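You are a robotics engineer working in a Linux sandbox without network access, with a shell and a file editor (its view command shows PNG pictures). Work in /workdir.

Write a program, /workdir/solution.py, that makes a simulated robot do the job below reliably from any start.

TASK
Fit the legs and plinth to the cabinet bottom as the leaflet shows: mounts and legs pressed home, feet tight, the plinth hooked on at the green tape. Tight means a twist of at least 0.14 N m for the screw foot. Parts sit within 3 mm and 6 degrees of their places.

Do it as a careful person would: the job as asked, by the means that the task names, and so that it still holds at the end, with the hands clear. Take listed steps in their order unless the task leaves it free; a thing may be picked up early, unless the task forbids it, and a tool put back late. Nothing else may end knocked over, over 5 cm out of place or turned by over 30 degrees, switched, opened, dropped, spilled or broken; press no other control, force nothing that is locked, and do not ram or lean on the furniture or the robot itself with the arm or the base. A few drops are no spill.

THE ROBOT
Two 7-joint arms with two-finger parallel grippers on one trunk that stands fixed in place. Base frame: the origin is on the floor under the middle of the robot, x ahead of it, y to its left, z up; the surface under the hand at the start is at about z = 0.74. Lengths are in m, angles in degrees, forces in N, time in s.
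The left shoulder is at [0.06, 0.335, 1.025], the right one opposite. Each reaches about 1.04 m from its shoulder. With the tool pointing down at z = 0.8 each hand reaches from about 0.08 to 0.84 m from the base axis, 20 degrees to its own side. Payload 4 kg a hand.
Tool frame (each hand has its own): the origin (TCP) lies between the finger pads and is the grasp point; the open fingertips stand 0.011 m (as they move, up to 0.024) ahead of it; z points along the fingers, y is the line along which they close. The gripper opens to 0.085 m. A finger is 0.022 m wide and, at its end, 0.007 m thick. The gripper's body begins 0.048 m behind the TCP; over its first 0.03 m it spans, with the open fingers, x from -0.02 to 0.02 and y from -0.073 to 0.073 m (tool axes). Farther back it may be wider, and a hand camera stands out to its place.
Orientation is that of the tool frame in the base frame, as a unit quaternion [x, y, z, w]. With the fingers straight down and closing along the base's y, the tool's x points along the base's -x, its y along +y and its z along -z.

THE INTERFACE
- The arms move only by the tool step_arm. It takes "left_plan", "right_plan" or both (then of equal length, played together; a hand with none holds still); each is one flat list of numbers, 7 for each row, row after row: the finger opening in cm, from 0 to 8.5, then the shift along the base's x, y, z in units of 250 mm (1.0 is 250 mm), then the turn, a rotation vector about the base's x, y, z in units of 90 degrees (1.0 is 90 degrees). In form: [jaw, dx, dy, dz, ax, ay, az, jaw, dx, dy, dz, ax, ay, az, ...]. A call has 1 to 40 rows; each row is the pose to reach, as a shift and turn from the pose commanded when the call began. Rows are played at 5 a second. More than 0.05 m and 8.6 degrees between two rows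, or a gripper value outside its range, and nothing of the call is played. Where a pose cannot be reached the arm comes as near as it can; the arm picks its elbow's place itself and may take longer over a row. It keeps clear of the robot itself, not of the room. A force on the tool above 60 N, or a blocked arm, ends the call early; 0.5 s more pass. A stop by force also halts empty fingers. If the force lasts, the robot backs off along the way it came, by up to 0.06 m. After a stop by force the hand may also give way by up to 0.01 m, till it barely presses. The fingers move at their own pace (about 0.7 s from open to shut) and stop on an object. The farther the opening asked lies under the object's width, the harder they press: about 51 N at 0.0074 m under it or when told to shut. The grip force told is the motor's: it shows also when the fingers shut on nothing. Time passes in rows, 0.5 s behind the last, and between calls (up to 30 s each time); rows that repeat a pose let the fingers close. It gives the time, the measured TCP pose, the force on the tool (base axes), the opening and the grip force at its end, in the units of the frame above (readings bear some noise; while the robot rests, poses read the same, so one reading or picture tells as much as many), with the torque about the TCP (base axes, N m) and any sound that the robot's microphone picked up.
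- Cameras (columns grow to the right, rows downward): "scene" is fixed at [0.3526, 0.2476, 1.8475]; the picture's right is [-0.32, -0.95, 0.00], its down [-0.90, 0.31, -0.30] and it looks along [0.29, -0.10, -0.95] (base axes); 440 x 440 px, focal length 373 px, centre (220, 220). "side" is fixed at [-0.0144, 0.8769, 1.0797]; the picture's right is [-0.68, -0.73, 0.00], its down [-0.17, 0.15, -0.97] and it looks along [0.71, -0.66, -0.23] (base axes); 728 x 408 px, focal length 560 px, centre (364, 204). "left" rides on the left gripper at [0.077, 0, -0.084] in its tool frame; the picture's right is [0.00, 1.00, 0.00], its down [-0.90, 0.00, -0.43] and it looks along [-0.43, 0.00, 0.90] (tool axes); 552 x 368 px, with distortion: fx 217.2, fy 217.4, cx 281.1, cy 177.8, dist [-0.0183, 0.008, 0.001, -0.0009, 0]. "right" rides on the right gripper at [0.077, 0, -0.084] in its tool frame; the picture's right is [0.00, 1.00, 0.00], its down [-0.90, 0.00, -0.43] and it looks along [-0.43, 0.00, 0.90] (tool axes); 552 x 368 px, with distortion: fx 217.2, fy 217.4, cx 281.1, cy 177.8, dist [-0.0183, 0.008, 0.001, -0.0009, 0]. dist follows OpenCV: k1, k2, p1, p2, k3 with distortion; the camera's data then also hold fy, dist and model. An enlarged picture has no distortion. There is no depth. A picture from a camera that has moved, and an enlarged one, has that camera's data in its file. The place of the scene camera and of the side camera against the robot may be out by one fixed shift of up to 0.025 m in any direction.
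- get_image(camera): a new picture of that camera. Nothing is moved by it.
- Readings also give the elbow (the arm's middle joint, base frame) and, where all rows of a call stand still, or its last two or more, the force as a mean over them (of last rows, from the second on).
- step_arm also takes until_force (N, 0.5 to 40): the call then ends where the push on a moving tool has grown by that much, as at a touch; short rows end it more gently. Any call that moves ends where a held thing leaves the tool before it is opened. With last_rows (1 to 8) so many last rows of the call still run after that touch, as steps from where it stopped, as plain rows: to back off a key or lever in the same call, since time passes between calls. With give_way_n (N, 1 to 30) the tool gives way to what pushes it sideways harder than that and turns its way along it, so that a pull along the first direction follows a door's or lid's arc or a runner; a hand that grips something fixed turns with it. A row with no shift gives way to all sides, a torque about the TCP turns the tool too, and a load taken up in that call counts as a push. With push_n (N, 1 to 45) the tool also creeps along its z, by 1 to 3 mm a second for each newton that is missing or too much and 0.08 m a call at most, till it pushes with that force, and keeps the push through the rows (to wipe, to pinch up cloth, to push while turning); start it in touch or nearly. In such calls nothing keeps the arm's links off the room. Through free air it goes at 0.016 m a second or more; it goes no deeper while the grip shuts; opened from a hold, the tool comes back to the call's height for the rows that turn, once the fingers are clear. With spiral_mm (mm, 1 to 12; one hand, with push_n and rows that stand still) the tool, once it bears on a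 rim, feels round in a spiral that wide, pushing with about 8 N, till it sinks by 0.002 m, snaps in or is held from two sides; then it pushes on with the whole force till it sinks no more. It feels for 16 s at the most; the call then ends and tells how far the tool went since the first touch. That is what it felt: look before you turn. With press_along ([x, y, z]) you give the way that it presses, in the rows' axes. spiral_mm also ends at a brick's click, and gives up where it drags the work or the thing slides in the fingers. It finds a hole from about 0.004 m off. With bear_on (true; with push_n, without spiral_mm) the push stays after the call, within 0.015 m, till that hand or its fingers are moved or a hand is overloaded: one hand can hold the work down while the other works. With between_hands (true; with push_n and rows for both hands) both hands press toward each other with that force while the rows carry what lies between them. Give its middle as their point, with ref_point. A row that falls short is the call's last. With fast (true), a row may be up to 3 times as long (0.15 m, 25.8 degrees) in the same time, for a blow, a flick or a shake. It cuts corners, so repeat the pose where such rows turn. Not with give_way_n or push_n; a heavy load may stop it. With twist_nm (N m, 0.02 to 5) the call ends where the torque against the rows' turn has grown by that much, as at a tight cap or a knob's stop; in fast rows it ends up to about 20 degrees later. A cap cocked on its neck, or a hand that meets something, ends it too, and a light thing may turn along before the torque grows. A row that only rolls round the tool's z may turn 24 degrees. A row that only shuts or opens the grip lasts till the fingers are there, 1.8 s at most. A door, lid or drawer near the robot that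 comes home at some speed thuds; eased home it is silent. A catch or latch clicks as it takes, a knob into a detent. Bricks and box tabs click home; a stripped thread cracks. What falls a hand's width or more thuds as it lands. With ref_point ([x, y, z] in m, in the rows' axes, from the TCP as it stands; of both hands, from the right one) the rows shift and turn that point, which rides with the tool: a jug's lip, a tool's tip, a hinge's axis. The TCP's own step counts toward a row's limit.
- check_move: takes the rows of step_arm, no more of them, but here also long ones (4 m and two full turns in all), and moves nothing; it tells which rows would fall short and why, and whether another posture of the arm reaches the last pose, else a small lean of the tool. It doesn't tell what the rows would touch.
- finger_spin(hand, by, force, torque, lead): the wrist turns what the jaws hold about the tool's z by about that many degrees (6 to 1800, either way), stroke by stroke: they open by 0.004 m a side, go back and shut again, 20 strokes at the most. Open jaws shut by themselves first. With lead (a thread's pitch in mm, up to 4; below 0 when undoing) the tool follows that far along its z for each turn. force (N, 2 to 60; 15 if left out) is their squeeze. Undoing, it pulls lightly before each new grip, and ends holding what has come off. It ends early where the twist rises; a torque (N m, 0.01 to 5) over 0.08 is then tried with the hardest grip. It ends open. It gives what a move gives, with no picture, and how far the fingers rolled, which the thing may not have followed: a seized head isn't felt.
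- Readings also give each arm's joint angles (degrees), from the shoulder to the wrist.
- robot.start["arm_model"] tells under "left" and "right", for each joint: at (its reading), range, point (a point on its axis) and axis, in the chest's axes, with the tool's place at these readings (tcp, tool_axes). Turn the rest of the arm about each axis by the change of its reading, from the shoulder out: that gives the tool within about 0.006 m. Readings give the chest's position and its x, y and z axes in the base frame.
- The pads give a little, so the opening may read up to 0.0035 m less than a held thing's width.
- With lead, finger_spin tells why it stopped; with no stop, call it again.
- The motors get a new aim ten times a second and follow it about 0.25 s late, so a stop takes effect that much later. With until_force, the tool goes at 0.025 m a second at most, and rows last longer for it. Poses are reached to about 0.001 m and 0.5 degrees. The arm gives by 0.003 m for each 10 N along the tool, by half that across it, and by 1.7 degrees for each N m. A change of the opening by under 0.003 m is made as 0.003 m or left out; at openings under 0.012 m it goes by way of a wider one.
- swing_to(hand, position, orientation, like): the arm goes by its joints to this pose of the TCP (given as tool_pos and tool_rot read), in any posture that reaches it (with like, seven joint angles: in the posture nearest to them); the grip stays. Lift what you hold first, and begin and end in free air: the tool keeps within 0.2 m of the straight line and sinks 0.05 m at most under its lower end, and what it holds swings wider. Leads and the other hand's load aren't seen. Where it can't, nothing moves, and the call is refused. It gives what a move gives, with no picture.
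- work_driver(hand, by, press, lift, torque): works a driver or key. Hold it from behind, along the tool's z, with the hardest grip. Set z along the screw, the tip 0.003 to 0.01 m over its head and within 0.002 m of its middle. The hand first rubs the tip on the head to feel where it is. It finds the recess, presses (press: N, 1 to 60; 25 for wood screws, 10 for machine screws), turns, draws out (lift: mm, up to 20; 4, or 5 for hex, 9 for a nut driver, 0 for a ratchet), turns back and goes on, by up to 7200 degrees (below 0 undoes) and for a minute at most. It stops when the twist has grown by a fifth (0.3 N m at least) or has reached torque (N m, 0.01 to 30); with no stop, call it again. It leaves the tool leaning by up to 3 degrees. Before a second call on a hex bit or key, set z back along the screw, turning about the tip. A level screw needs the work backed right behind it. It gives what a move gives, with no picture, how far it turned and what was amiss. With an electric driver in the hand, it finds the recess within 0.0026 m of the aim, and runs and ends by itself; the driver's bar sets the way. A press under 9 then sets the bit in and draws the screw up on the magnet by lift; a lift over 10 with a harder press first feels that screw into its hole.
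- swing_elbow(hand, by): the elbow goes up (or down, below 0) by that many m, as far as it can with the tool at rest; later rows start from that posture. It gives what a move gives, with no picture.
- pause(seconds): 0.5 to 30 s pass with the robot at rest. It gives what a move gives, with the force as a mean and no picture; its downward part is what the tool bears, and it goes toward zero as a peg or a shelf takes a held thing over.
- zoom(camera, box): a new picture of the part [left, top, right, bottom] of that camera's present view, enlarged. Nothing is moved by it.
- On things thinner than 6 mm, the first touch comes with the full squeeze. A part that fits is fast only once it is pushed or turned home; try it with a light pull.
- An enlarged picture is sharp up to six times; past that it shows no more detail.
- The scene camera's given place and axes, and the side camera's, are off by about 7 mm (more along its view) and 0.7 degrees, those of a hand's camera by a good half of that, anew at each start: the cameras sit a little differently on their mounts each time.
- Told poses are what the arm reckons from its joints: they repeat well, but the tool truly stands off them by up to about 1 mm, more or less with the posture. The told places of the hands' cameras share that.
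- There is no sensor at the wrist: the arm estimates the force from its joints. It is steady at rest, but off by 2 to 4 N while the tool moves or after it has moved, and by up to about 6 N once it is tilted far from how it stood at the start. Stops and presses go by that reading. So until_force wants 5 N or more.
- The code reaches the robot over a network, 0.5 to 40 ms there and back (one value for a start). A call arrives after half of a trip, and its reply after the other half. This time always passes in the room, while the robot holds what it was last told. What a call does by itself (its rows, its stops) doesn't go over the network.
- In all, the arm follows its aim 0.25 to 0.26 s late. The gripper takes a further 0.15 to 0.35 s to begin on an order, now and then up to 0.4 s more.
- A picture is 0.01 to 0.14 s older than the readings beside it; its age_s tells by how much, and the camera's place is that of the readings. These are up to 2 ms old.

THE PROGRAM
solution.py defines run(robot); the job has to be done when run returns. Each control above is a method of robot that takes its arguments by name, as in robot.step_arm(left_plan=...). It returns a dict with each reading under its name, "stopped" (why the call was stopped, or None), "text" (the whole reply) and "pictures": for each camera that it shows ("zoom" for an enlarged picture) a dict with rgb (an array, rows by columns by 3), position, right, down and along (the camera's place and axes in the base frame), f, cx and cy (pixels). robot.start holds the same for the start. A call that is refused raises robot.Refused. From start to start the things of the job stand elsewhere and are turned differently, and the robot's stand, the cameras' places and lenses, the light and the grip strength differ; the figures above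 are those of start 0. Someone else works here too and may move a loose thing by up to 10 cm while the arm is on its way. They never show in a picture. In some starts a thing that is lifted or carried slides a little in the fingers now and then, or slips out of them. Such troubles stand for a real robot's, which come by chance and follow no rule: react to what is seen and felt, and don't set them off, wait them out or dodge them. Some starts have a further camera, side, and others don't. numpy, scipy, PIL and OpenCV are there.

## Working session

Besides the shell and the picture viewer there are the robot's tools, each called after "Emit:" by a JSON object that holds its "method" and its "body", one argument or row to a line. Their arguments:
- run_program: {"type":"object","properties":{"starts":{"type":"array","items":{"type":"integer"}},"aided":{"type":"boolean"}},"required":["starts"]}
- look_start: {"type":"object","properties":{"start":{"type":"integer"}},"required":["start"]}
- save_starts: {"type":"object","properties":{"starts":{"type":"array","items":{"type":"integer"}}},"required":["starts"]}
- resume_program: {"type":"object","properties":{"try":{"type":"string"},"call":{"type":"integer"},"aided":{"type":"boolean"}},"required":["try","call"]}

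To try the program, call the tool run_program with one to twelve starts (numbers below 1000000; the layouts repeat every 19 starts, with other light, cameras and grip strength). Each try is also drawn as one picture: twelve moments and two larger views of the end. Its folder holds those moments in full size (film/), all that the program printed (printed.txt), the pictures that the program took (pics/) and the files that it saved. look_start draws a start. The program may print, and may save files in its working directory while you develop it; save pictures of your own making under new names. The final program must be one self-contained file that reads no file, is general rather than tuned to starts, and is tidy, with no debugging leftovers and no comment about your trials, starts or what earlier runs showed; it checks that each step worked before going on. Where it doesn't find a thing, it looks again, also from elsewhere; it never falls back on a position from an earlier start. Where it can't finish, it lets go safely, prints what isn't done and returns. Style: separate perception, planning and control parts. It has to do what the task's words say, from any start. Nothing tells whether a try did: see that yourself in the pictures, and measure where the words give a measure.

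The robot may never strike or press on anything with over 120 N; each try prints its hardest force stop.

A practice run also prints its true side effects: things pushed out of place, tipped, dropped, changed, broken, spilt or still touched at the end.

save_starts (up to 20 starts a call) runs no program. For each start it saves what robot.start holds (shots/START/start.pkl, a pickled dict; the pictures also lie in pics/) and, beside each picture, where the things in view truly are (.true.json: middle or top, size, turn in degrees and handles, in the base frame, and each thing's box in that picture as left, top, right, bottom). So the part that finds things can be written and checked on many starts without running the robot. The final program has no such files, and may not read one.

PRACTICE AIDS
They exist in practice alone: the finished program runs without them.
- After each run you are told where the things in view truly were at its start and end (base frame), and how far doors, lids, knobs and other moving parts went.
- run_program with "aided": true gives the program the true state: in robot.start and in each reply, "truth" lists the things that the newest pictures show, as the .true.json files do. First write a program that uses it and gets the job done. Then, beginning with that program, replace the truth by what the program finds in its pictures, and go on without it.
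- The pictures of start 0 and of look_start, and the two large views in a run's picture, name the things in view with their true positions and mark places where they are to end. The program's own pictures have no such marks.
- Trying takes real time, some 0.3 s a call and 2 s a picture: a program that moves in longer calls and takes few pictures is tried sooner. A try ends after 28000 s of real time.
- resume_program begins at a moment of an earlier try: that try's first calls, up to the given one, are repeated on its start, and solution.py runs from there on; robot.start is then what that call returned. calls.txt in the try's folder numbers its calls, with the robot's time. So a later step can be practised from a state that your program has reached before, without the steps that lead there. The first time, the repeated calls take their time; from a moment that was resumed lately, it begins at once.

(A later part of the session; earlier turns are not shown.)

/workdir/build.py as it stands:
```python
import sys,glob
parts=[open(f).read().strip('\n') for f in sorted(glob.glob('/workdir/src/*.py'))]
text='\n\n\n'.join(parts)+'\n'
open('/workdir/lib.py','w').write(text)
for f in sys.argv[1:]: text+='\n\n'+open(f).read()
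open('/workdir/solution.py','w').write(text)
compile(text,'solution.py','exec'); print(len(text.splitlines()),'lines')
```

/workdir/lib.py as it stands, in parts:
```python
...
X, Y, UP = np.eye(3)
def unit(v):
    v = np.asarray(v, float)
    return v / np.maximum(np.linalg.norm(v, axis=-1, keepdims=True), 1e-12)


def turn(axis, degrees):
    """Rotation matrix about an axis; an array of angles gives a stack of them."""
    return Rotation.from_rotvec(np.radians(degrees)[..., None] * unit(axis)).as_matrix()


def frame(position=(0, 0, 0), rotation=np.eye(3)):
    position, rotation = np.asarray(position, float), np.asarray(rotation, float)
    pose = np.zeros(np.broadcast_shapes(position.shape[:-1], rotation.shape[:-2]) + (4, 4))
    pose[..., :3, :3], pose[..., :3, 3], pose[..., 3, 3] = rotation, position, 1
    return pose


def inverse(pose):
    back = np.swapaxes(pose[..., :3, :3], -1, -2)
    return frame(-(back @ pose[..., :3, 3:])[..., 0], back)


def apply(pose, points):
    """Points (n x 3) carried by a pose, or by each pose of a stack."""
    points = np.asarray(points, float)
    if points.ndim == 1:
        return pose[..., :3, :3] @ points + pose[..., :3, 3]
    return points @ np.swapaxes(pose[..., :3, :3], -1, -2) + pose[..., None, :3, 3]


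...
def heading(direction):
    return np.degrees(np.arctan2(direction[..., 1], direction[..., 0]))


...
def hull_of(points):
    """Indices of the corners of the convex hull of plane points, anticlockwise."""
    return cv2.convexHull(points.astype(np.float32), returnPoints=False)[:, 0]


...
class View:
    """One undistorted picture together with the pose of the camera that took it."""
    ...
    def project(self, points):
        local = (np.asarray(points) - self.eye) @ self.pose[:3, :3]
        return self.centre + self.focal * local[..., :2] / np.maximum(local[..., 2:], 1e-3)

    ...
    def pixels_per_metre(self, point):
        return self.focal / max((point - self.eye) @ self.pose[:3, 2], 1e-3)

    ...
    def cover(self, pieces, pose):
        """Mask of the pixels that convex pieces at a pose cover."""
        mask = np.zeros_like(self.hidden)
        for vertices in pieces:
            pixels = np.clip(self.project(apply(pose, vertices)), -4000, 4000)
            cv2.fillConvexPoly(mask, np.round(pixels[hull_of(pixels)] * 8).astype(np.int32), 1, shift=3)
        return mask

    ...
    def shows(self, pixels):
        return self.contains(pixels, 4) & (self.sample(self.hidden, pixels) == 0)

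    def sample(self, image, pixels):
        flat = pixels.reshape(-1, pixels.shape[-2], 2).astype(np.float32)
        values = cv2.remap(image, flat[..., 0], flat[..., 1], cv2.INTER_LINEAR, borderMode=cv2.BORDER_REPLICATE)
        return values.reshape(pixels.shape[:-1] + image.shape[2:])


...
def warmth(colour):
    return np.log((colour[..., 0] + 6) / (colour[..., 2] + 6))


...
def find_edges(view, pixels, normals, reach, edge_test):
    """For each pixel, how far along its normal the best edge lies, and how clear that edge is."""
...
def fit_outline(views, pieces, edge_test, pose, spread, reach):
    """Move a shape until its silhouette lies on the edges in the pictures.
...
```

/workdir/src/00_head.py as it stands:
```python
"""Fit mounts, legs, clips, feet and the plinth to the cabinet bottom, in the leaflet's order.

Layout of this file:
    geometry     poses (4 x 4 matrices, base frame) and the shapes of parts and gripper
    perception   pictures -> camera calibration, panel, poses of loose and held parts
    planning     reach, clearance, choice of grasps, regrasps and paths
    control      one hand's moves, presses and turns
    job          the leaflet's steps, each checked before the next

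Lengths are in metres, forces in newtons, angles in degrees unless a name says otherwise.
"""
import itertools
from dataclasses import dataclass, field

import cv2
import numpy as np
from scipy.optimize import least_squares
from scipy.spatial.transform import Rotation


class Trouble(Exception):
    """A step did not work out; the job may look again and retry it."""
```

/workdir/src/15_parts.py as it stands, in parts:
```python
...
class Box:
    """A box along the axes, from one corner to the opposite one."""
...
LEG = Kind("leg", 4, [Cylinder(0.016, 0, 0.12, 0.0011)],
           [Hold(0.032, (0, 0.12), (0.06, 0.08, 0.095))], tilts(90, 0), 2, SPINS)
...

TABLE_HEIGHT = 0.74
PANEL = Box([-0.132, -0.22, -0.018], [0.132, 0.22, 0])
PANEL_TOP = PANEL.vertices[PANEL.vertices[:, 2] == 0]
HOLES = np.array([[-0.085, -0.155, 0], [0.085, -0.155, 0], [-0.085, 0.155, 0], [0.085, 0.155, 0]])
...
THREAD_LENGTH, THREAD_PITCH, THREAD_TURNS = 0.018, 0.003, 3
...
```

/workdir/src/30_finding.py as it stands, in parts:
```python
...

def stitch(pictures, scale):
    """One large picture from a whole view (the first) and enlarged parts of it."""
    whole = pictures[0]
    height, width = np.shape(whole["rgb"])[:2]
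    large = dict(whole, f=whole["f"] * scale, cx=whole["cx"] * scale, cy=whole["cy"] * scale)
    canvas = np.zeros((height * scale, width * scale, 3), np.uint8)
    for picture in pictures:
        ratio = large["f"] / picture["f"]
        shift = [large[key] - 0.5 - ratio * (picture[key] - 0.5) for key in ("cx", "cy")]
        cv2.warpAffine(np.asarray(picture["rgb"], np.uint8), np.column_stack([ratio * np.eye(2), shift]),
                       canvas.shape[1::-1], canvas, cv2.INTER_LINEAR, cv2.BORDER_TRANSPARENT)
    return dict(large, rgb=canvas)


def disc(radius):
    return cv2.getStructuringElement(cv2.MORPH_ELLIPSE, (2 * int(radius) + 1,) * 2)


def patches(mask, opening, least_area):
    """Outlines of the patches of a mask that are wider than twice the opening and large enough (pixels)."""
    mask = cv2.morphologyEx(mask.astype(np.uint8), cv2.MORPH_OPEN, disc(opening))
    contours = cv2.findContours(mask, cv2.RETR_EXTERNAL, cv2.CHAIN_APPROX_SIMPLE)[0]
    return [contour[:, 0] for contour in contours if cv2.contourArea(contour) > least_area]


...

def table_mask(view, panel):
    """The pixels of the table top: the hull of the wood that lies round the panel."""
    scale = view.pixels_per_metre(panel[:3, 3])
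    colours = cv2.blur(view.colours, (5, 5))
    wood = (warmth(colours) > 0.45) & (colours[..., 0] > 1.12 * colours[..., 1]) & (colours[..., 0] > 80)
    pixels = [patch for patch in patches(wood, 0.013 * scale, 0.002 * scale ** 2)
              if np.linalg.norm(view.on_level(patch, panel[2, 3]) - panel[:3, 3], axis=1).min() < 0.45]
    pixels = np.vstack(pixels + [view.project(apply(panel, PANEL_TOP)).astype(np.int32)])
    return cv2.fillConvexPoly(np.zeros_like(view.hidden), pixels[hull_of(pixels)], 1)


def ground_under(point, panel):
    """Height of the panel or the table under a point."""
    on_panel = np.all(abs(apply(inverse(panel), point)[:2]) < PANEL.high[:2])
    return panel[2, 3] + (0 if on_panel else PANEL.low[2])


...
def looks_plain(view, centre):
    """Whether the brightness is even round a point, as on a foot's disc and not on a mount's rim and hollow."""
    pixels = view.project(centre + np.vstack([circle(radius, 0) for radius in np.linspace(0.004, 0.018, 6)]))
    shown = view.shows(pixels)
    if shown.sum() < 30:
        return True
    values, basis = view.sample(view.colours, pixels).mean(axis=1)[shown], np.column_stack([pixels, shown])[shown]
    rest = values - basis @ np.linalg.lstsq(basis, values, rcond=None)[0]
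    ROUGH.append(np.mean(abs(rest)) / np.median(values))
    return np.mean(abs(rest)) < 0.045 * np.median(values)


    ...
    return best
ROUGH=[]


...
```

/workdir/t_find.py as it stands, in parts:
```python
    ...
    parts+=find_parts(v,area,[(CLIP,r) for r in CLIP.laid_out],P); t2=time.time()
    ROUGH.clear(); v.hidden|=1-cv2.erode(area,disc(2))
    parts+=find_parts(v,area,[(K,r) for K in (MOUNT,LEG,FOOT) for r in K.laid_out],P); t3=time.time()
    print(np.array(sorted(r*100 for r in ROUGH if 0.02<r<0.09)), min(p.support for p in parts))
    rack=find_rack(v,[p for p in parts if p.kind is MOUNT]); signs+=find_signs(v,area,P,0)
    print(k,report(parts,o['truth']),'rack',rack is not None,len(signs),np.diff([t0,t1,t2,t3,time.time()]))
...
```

View /workdir/view/a.png

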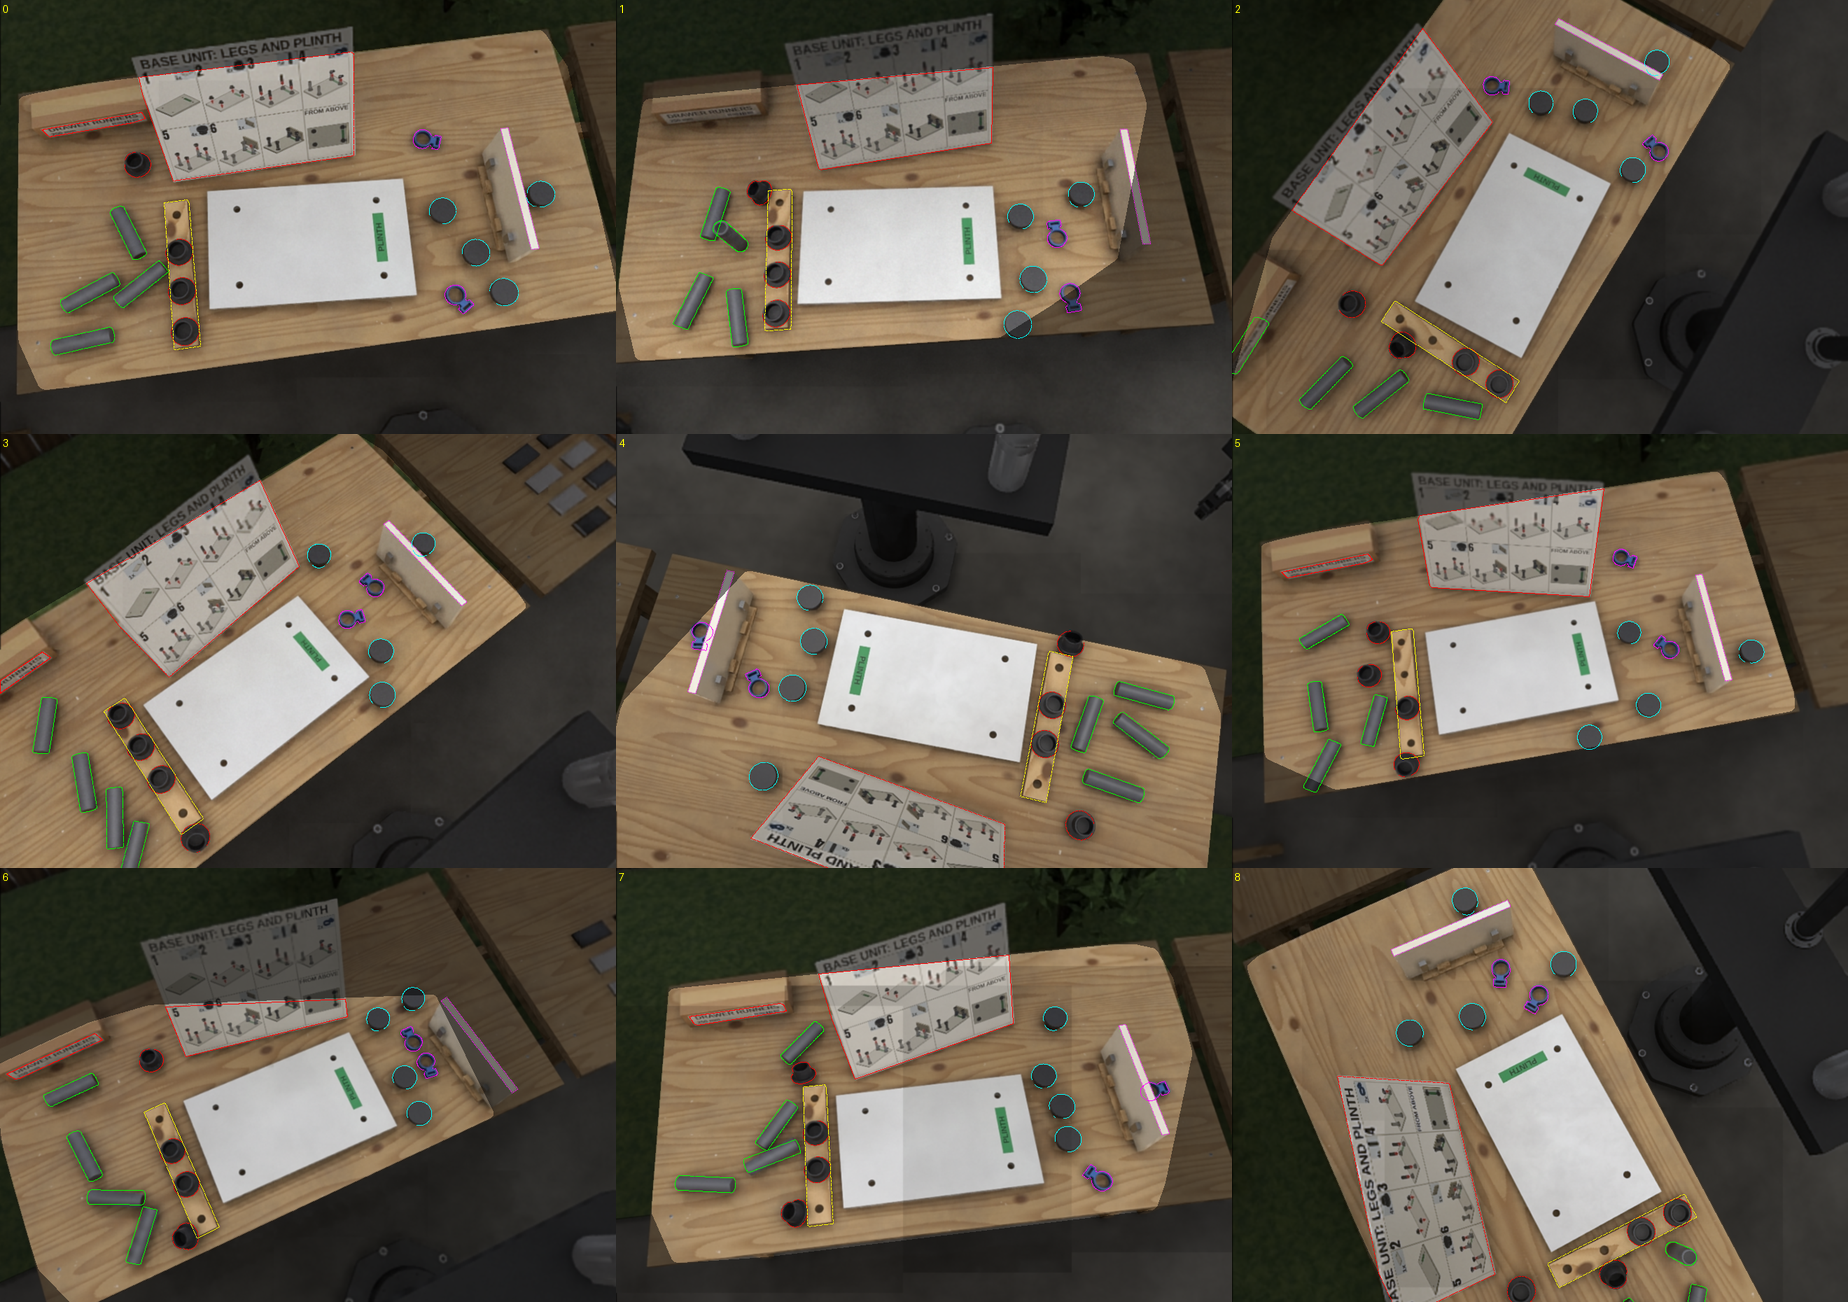

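```bash
cd /workdir; python3 - <<'EOF'
s=open('src/30_finding.py').read()
a=s.index('def stitch'); b=s.index('def disc')
s=s[:a]+'''def stitch(pictures, scale):
    """One large picture from a whole view (the first) and enlarged parts of it, with their exposure evened out."""
    whole = pictures[0]
    height, width = np.shape(whole["rgb"])[:2]
    large = dict(whole, f=whole["f"] * scale, cx=whole["cx"] * scale, cy=whole["cy"] * scale)
    canvas = None
    for picture in pictures:
        ratio = large["f"] / picture["f"]
        shift = [large[key] - 0.5 - ratio * (picture[key] - 0.5) for key in ("cx", "cy")]
        source = np.dstack([picture["rgb"], np.ones(np.shape(picture["rgb"])[:2])]).astype(np.float32)
        layer = cv2.warpAffine(source, np.column_stack([ratio * np.eye(2), shift]), (width * scale, height * scale))
        inside = layer[..., 3] > 0.3
        colours = layer[inside][:, :3] / layer[inside][:, 3:]
        if canvas is None:
            canvas = layer[..., :3].copy()
        canvas[inside] = colours * canvas[inside].mean(axis=0, dtype=float) / colours.mean(axis=0, dtype=float)
    return dict(large, rgb=canvas)


'''+s[b:]
a=s.index('def table_mask'); b=s.index('def ground_under')
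s=s[:a]+'''def table_mask(view, panel):
    """The pixels of the table top that the arms can reach: the hull of the wood there."""
    scale = view.pixels_per_metre(panel[:3, 3])
    colours = cv2.blur(view.colours, (5, 5))
    wood = (warmth(colours) > 0.45) & (colours[..., 0] > 1.12 * colours[..., 1]) & (colours[..., 0] > 80)
    wood = wood & view.cover([WORK_AREA.vertices], frame(UP * panel[2, 3]))
    pixels = np.vstack(patches(wood, 0.012 * scale, 0.002 * scale ** 2)
                       + [view.project(apply(panel, PANEL_TOP)).astype(np.int32)])
    return cv2.fillConvexPoly(np.zeros_like(view.hidden), pixels[hull_of(pixels)], 1)


'''+s[b:]
s=s.replace("    ROUGH.append(np.mean(abs(rest)) / np.median(values))\n","").replace("ROUGH=[]\n","").replace("< 0.045 * np.median","< 0.032 * np.median")
s+='''

def thread_evidence(view, pose):
    """How clearly the upper end of a leg at this pose shows the seam and the crests of its thread."""
    radius, length = LEG.solids[0].radius, LEG.solids[0].top
    eye = apply(inverse(pose), view.eye)
    limb = np.degrees(np.arccos(min(radius / np.linalg.norm(eye[:2]), 1)))
    heights = length - np.arange(0.002, 0.034, 0.0001)

    def lines(angles):
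        return view.project(apply(pose, (turn(UP, heading(eye) + angles) @ (radius * X))[:, None] + heights[:, None] * UP))

    pixels = lines(np.linspace(-0.8, 0.8, 60) * limb)
    usable = view.shows(pixels).all(axis=1)
    if usable.sum() < 20:
        return None
    values = np.log(view.sample(view.colours, pixels[usable]).mean(axis=2) + 5).mean(axis=0)
    dips = gaussian_filter1d(values, 10) - gaussian_filter1d(values, 1.5)
    near = abs(length - heights - THREAD_LENGTH) < 0.002
    seam = dips[near].max() / (dips[30:-20][~near[30:-20]].std() + 3e-4)
    crests, threaded = [], length - heights < THREAD_LENGTH - 0.001
    for side in lines(np.array([-limb, limb]))[:, threaded]:
        if view.shows(side).all():
            normal = unit(side[0] - view.project(apply(pose, heights[0] * UP)))
            offsets, clarity = find_edges(view, side, np.tile(normal, (len(side), 1)), 4, grey_edge)
            wave = offsets - np.polyval(np.polyfit(heights[threaded], offsets, 1), heights[threaded])
            size = abs(np.mean(wave * np.exp(2j * np.pi * heights[threaded] / THREAD_PITCH)))
            crests.append(size / view.pixels_per_metre(apply(pose, length * UP))*1e6 if clarity.mean() > 0.3 else 0)
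    return seam, crests, (length-heights[near][dips[near].argmax()])*1e3, dips[near].max()*100
'''
open('src/30_finding.py','w').write(s)
s=open('src/15_parts.py').read()
s=s.replace("TABLE_HEIGHT = 0.74\n","TABLE_HEIGHT = 0.74\nWORK_AREA = Box([0.3, -0.62, -0.018], [1.15, 0.98, -0.018], spacing=1)\n")
open('src/15_parts.py','w').write(s)
s=open('src/00_head.py').read()
s=s.replace("from scipy.optimize","from scipy.ndimage import gaussian_filter1d\nfrom scipy.optimize")
open('src/00_head.py','w').write(s)
s=open('t_find.py').read()
s=s.replace("ROUGH.clear(); ","").replace("    print(np.array(sorted(r*100 for r in ROUGH if 0.02<r<0.09)), min(p.support for p in parts))\n","")
open('t_find.py','w').write(s)
EOF
python3 build.py; python3 t_find.py; cat > t_end.py <<'EOF'
from t_common import *
O=pickle.load(open('O.pkl','rb'))
for k,o in enumerate(O):
    E=o.get('ends',[])
    for h,t,e,p in E:
        v=View(p,o['corr'][h],o['bal'][h])
        R=turn(UP,t['yaw']+(0 if e==1 else 180))@turn(Y,90)
        pose=frame(np.array(t['centre'])-0.06*R[:,2],R)
        f=fit_outline([v],LEG.pieces,grey_edge,pose,[.005,.005,.001,0,0,2],0.004)
        r=thread_evidence(v,f.pose)
        print(k,e,'%.2f'%f.support,'%.1f px/mm'%(v.pixels_per_metre(pose[:3,3])/1e3),r and [np.round(x,1) for x in r])
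EOF
python3 t_end.py
```

```text
946 lines
0 plinth:1 clip:1 clip:0 foot:1 foot:1 mount:5 mount:3 foot:1 foot:1 mount:4 mount:4 leg:1 leg:0 leg:1 leg:2 rack True 2 [0.58 0.22 2.53 0.05]
1 plinth:5 clip:3 clip:4 foot:3 mount:5 mount:5 foot:4 mount:6 foot:5 leg:4 foot:1 mount:5 leg:4 leg:4 leg:5 rack True 1 [0.52 0.22 2.35 0.05]
2 plinth:2 clip:0 clip:2 mount:4 mount:0 mount:4 mount:3 foot:1 foot:1 foot:1 foot:3 leg:1 leg:1 leg:2 leg:1 rack True 1 [0.49 0.22 2.85 0.05]
3 plinth:2 clip:2 clip:2 mount:2 mount:4 mount:4 foot:2 mount:4 foot:2 foot:2 leg:1 leg:1 leg:2 foot:2 leg:3 rack True 2 [0.52 0.22 2.44 0.05]
4 plinth:1 clip:1 clip:3 mount:3 foot:1 foot:0 mount:4 mount:5 foot:1 foot:1 leg:2 leg:1 leg:2 !!leg:200(s0.92 t90/0 plinth clip [ 0.46 -0.41  0.76]) leg:2 !!mount:2(s0.93 t0/28 leg mount [0.45 0.54 0.76]) rack True 1 [0.53 0.22 2.39 0.05]
5 plinth:2 clip:1 clip:3 foot:1 mount:2 foot:1 foot:2 foot:1 mount:5 mount:2 mount:3 leg:2 leg:2 leg:2 leg:3 !!leg:90(s0.72 t90/0 screw foot [ 0.41 -0.18  0.76]) rack True 2 [0.45 0.22 5.58 0.05]
6 plinth:1 clip:2 clip:0 foot:1 mount:5 mount:5 mount:2 mount:3 foot:1 foot:2 foot:2 leg:2 leg:2 leg:2 leg:2 !!leg:195(s0.69 t90/0 screw foot [0.41 0.04 0.76]) !!leg:125(s0.89 t90/0 screw foot [ 0.41 -0.05  0.76]) rack True 2 [0.39 0.16 5.07 0.04]
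7 plinth:1 clip:1 clip:3 mount:5 foot:1 foot:1 mount:5 mount:2 foot:1 foot:1 mount:1 leg:2 leg:1 leg:2 leg:1 rack True 2 [0.38 0.16 1.89 0.04]
8 plinth:3 clip:2 clip:1 mount:2 mount:4 mount:4 foot:2 foot:3 foot:3 mount:2 foot:3 leg:3 leg:1 leg:1 !!leg:267(s0.73 t90/90 cabinet leg [0.43 0.85 0.76]) leg:2 rack True 1 [0.41 0.17 2.16 0.04]
3 1 0.91 6.4 px/mm [np.float32(8.5), array([72.9, 47.5]), np.float64(19.6), np.float32(2.2)]
3 -1 1.00 6.8 px/mm [np.float32(1.6), array([3.9, 9.5]), np.float64(19.0), np.float32(0.2)]
3 1 1.00 6.9 px/mm [np.float32(10.8), array([62.9, 52. ]), np.float64(19.4), np.float32(3.2)]
3 -1 1.00 6.3 px/mm [np.float32(0.6), array([1.9]), np.float64(18.3), np.float32(0.1)]
3 1 0.97 7.0 px/mm [np.float32(9.6), array([53.3, 59. ]), np.float64(19.4), np.float32(2.3)]
3 -1 1.00 6.2 px/mm [np.float32(1.5), array([9.2, 2.6]), np.float64(18.5), np.float32(0.2)]
3 1 0.95 6.5 px/mm [np.float32(7.7), array([60.2, 54.4]), np.float64(19.5), np.float32(1.7)]
3 -1 1.00 6.6 px/mm [np.float32(1.7), array([5.1, 0.8]), np.float64(16.2), np.float32(0.3)]
4 1 0.91 6.2 px/mm [np.float32(8.5), array([62.2, 15.8]), np.float64(19.7), np.float32(2.0)]
4 -1 1.00 7.1 px/mm [np.float32(1.4), array([5.1, 1.3]), np.float64(18.2), np.float32(0.3)]
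4 1 0.95 6.2 px/mm [np.float32(9.7), array([53.4, 51.9]), np.float64(19.7), np.float32(2.3)]
4 -1 1.00 7.0 px/mm [np.float32(1.7), array([5.9, 8.2]), np.float64(18.5), np.float32(0.4)]
5 1 0.98 6.9 px/mm [np.float32(10.1), array([56.9, 58.5]), np.float64(19.3), np.float32(3.0)]
5 -1 1.00 6.0 px/mm [np.float32(0.7), array([6.5, 2.2]), np.float64(19.3), np.float32(0.1)]
5 1 0.90 6.4 px/mm [np.float32(10.6), array([57.1, 53.6]), np.float64(19.3), np.float32(2.8)]
5 -1 1.00 6.4 px/mm [np.float32(1.4), array([7.7, 5.9]), np.float64(19.2), np.float32(0.2)]
6 1 0.98 6.7 px/mm [np.float32(11.2), array([61.4, 64.1]), np.float64(19.6), np.float32(2.8)]
6 -1 1.00 6.3 px/mm [np.float32(1.5), array([5.9, 8.6]), np.float64(16.3), np.float32(0.2)]
6 1 0.97 7.0 px/mm [np.float32(12.0), array([70.5, 61.2]), np.float64(19.4), np.float32(3.5)]
6 -1 1.00 6.2 px/mm [np.float32(1.2), array([4.1]), np.float64(20.0), np.float32(0.2)]
6 1 0.93 6.1 px/mm [np.float32(13.5), array([58.4, 63.3]), np.float64(19.7), np.float32(2.5)]
6 -1 1.00 7.0 px/mm [np.float32(1.2), array([11.4,  4.6]), np.float64(17.9), np.float32(0.1)]
6 1 0.93 6.5 px/mm [np.float32(10.9), array([56.3, 52.3]), np.float64(19.4), np.float32(3.8)]
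6 -1 1.00 6.5 px/mm [np.float32(1.4), array([2.6, 8.2]), np.float64(19.1), np.float32(0.2)]
7 1 0.91 7.0 px/mm [np.float32(10.5), array([61.4, 61.2]), np.float64(19.5), np.float32(2.8)]
7 -1 1.00 6.9 px/mm [np.float32(1.6), array([10.8,  6.9]), np.float64(19.0), np.float32(0.2)]
7 1 1.00 7.4 px/mm [np.float32(10.4), array([67.3, 54.9]), np.float64(19.5), np.float32(2.9)]
7 -1 1.00 6.7 px/mm [np.float32(1.4), array([5.6]), np.float64(17.6), np.float32(0.2)]
```

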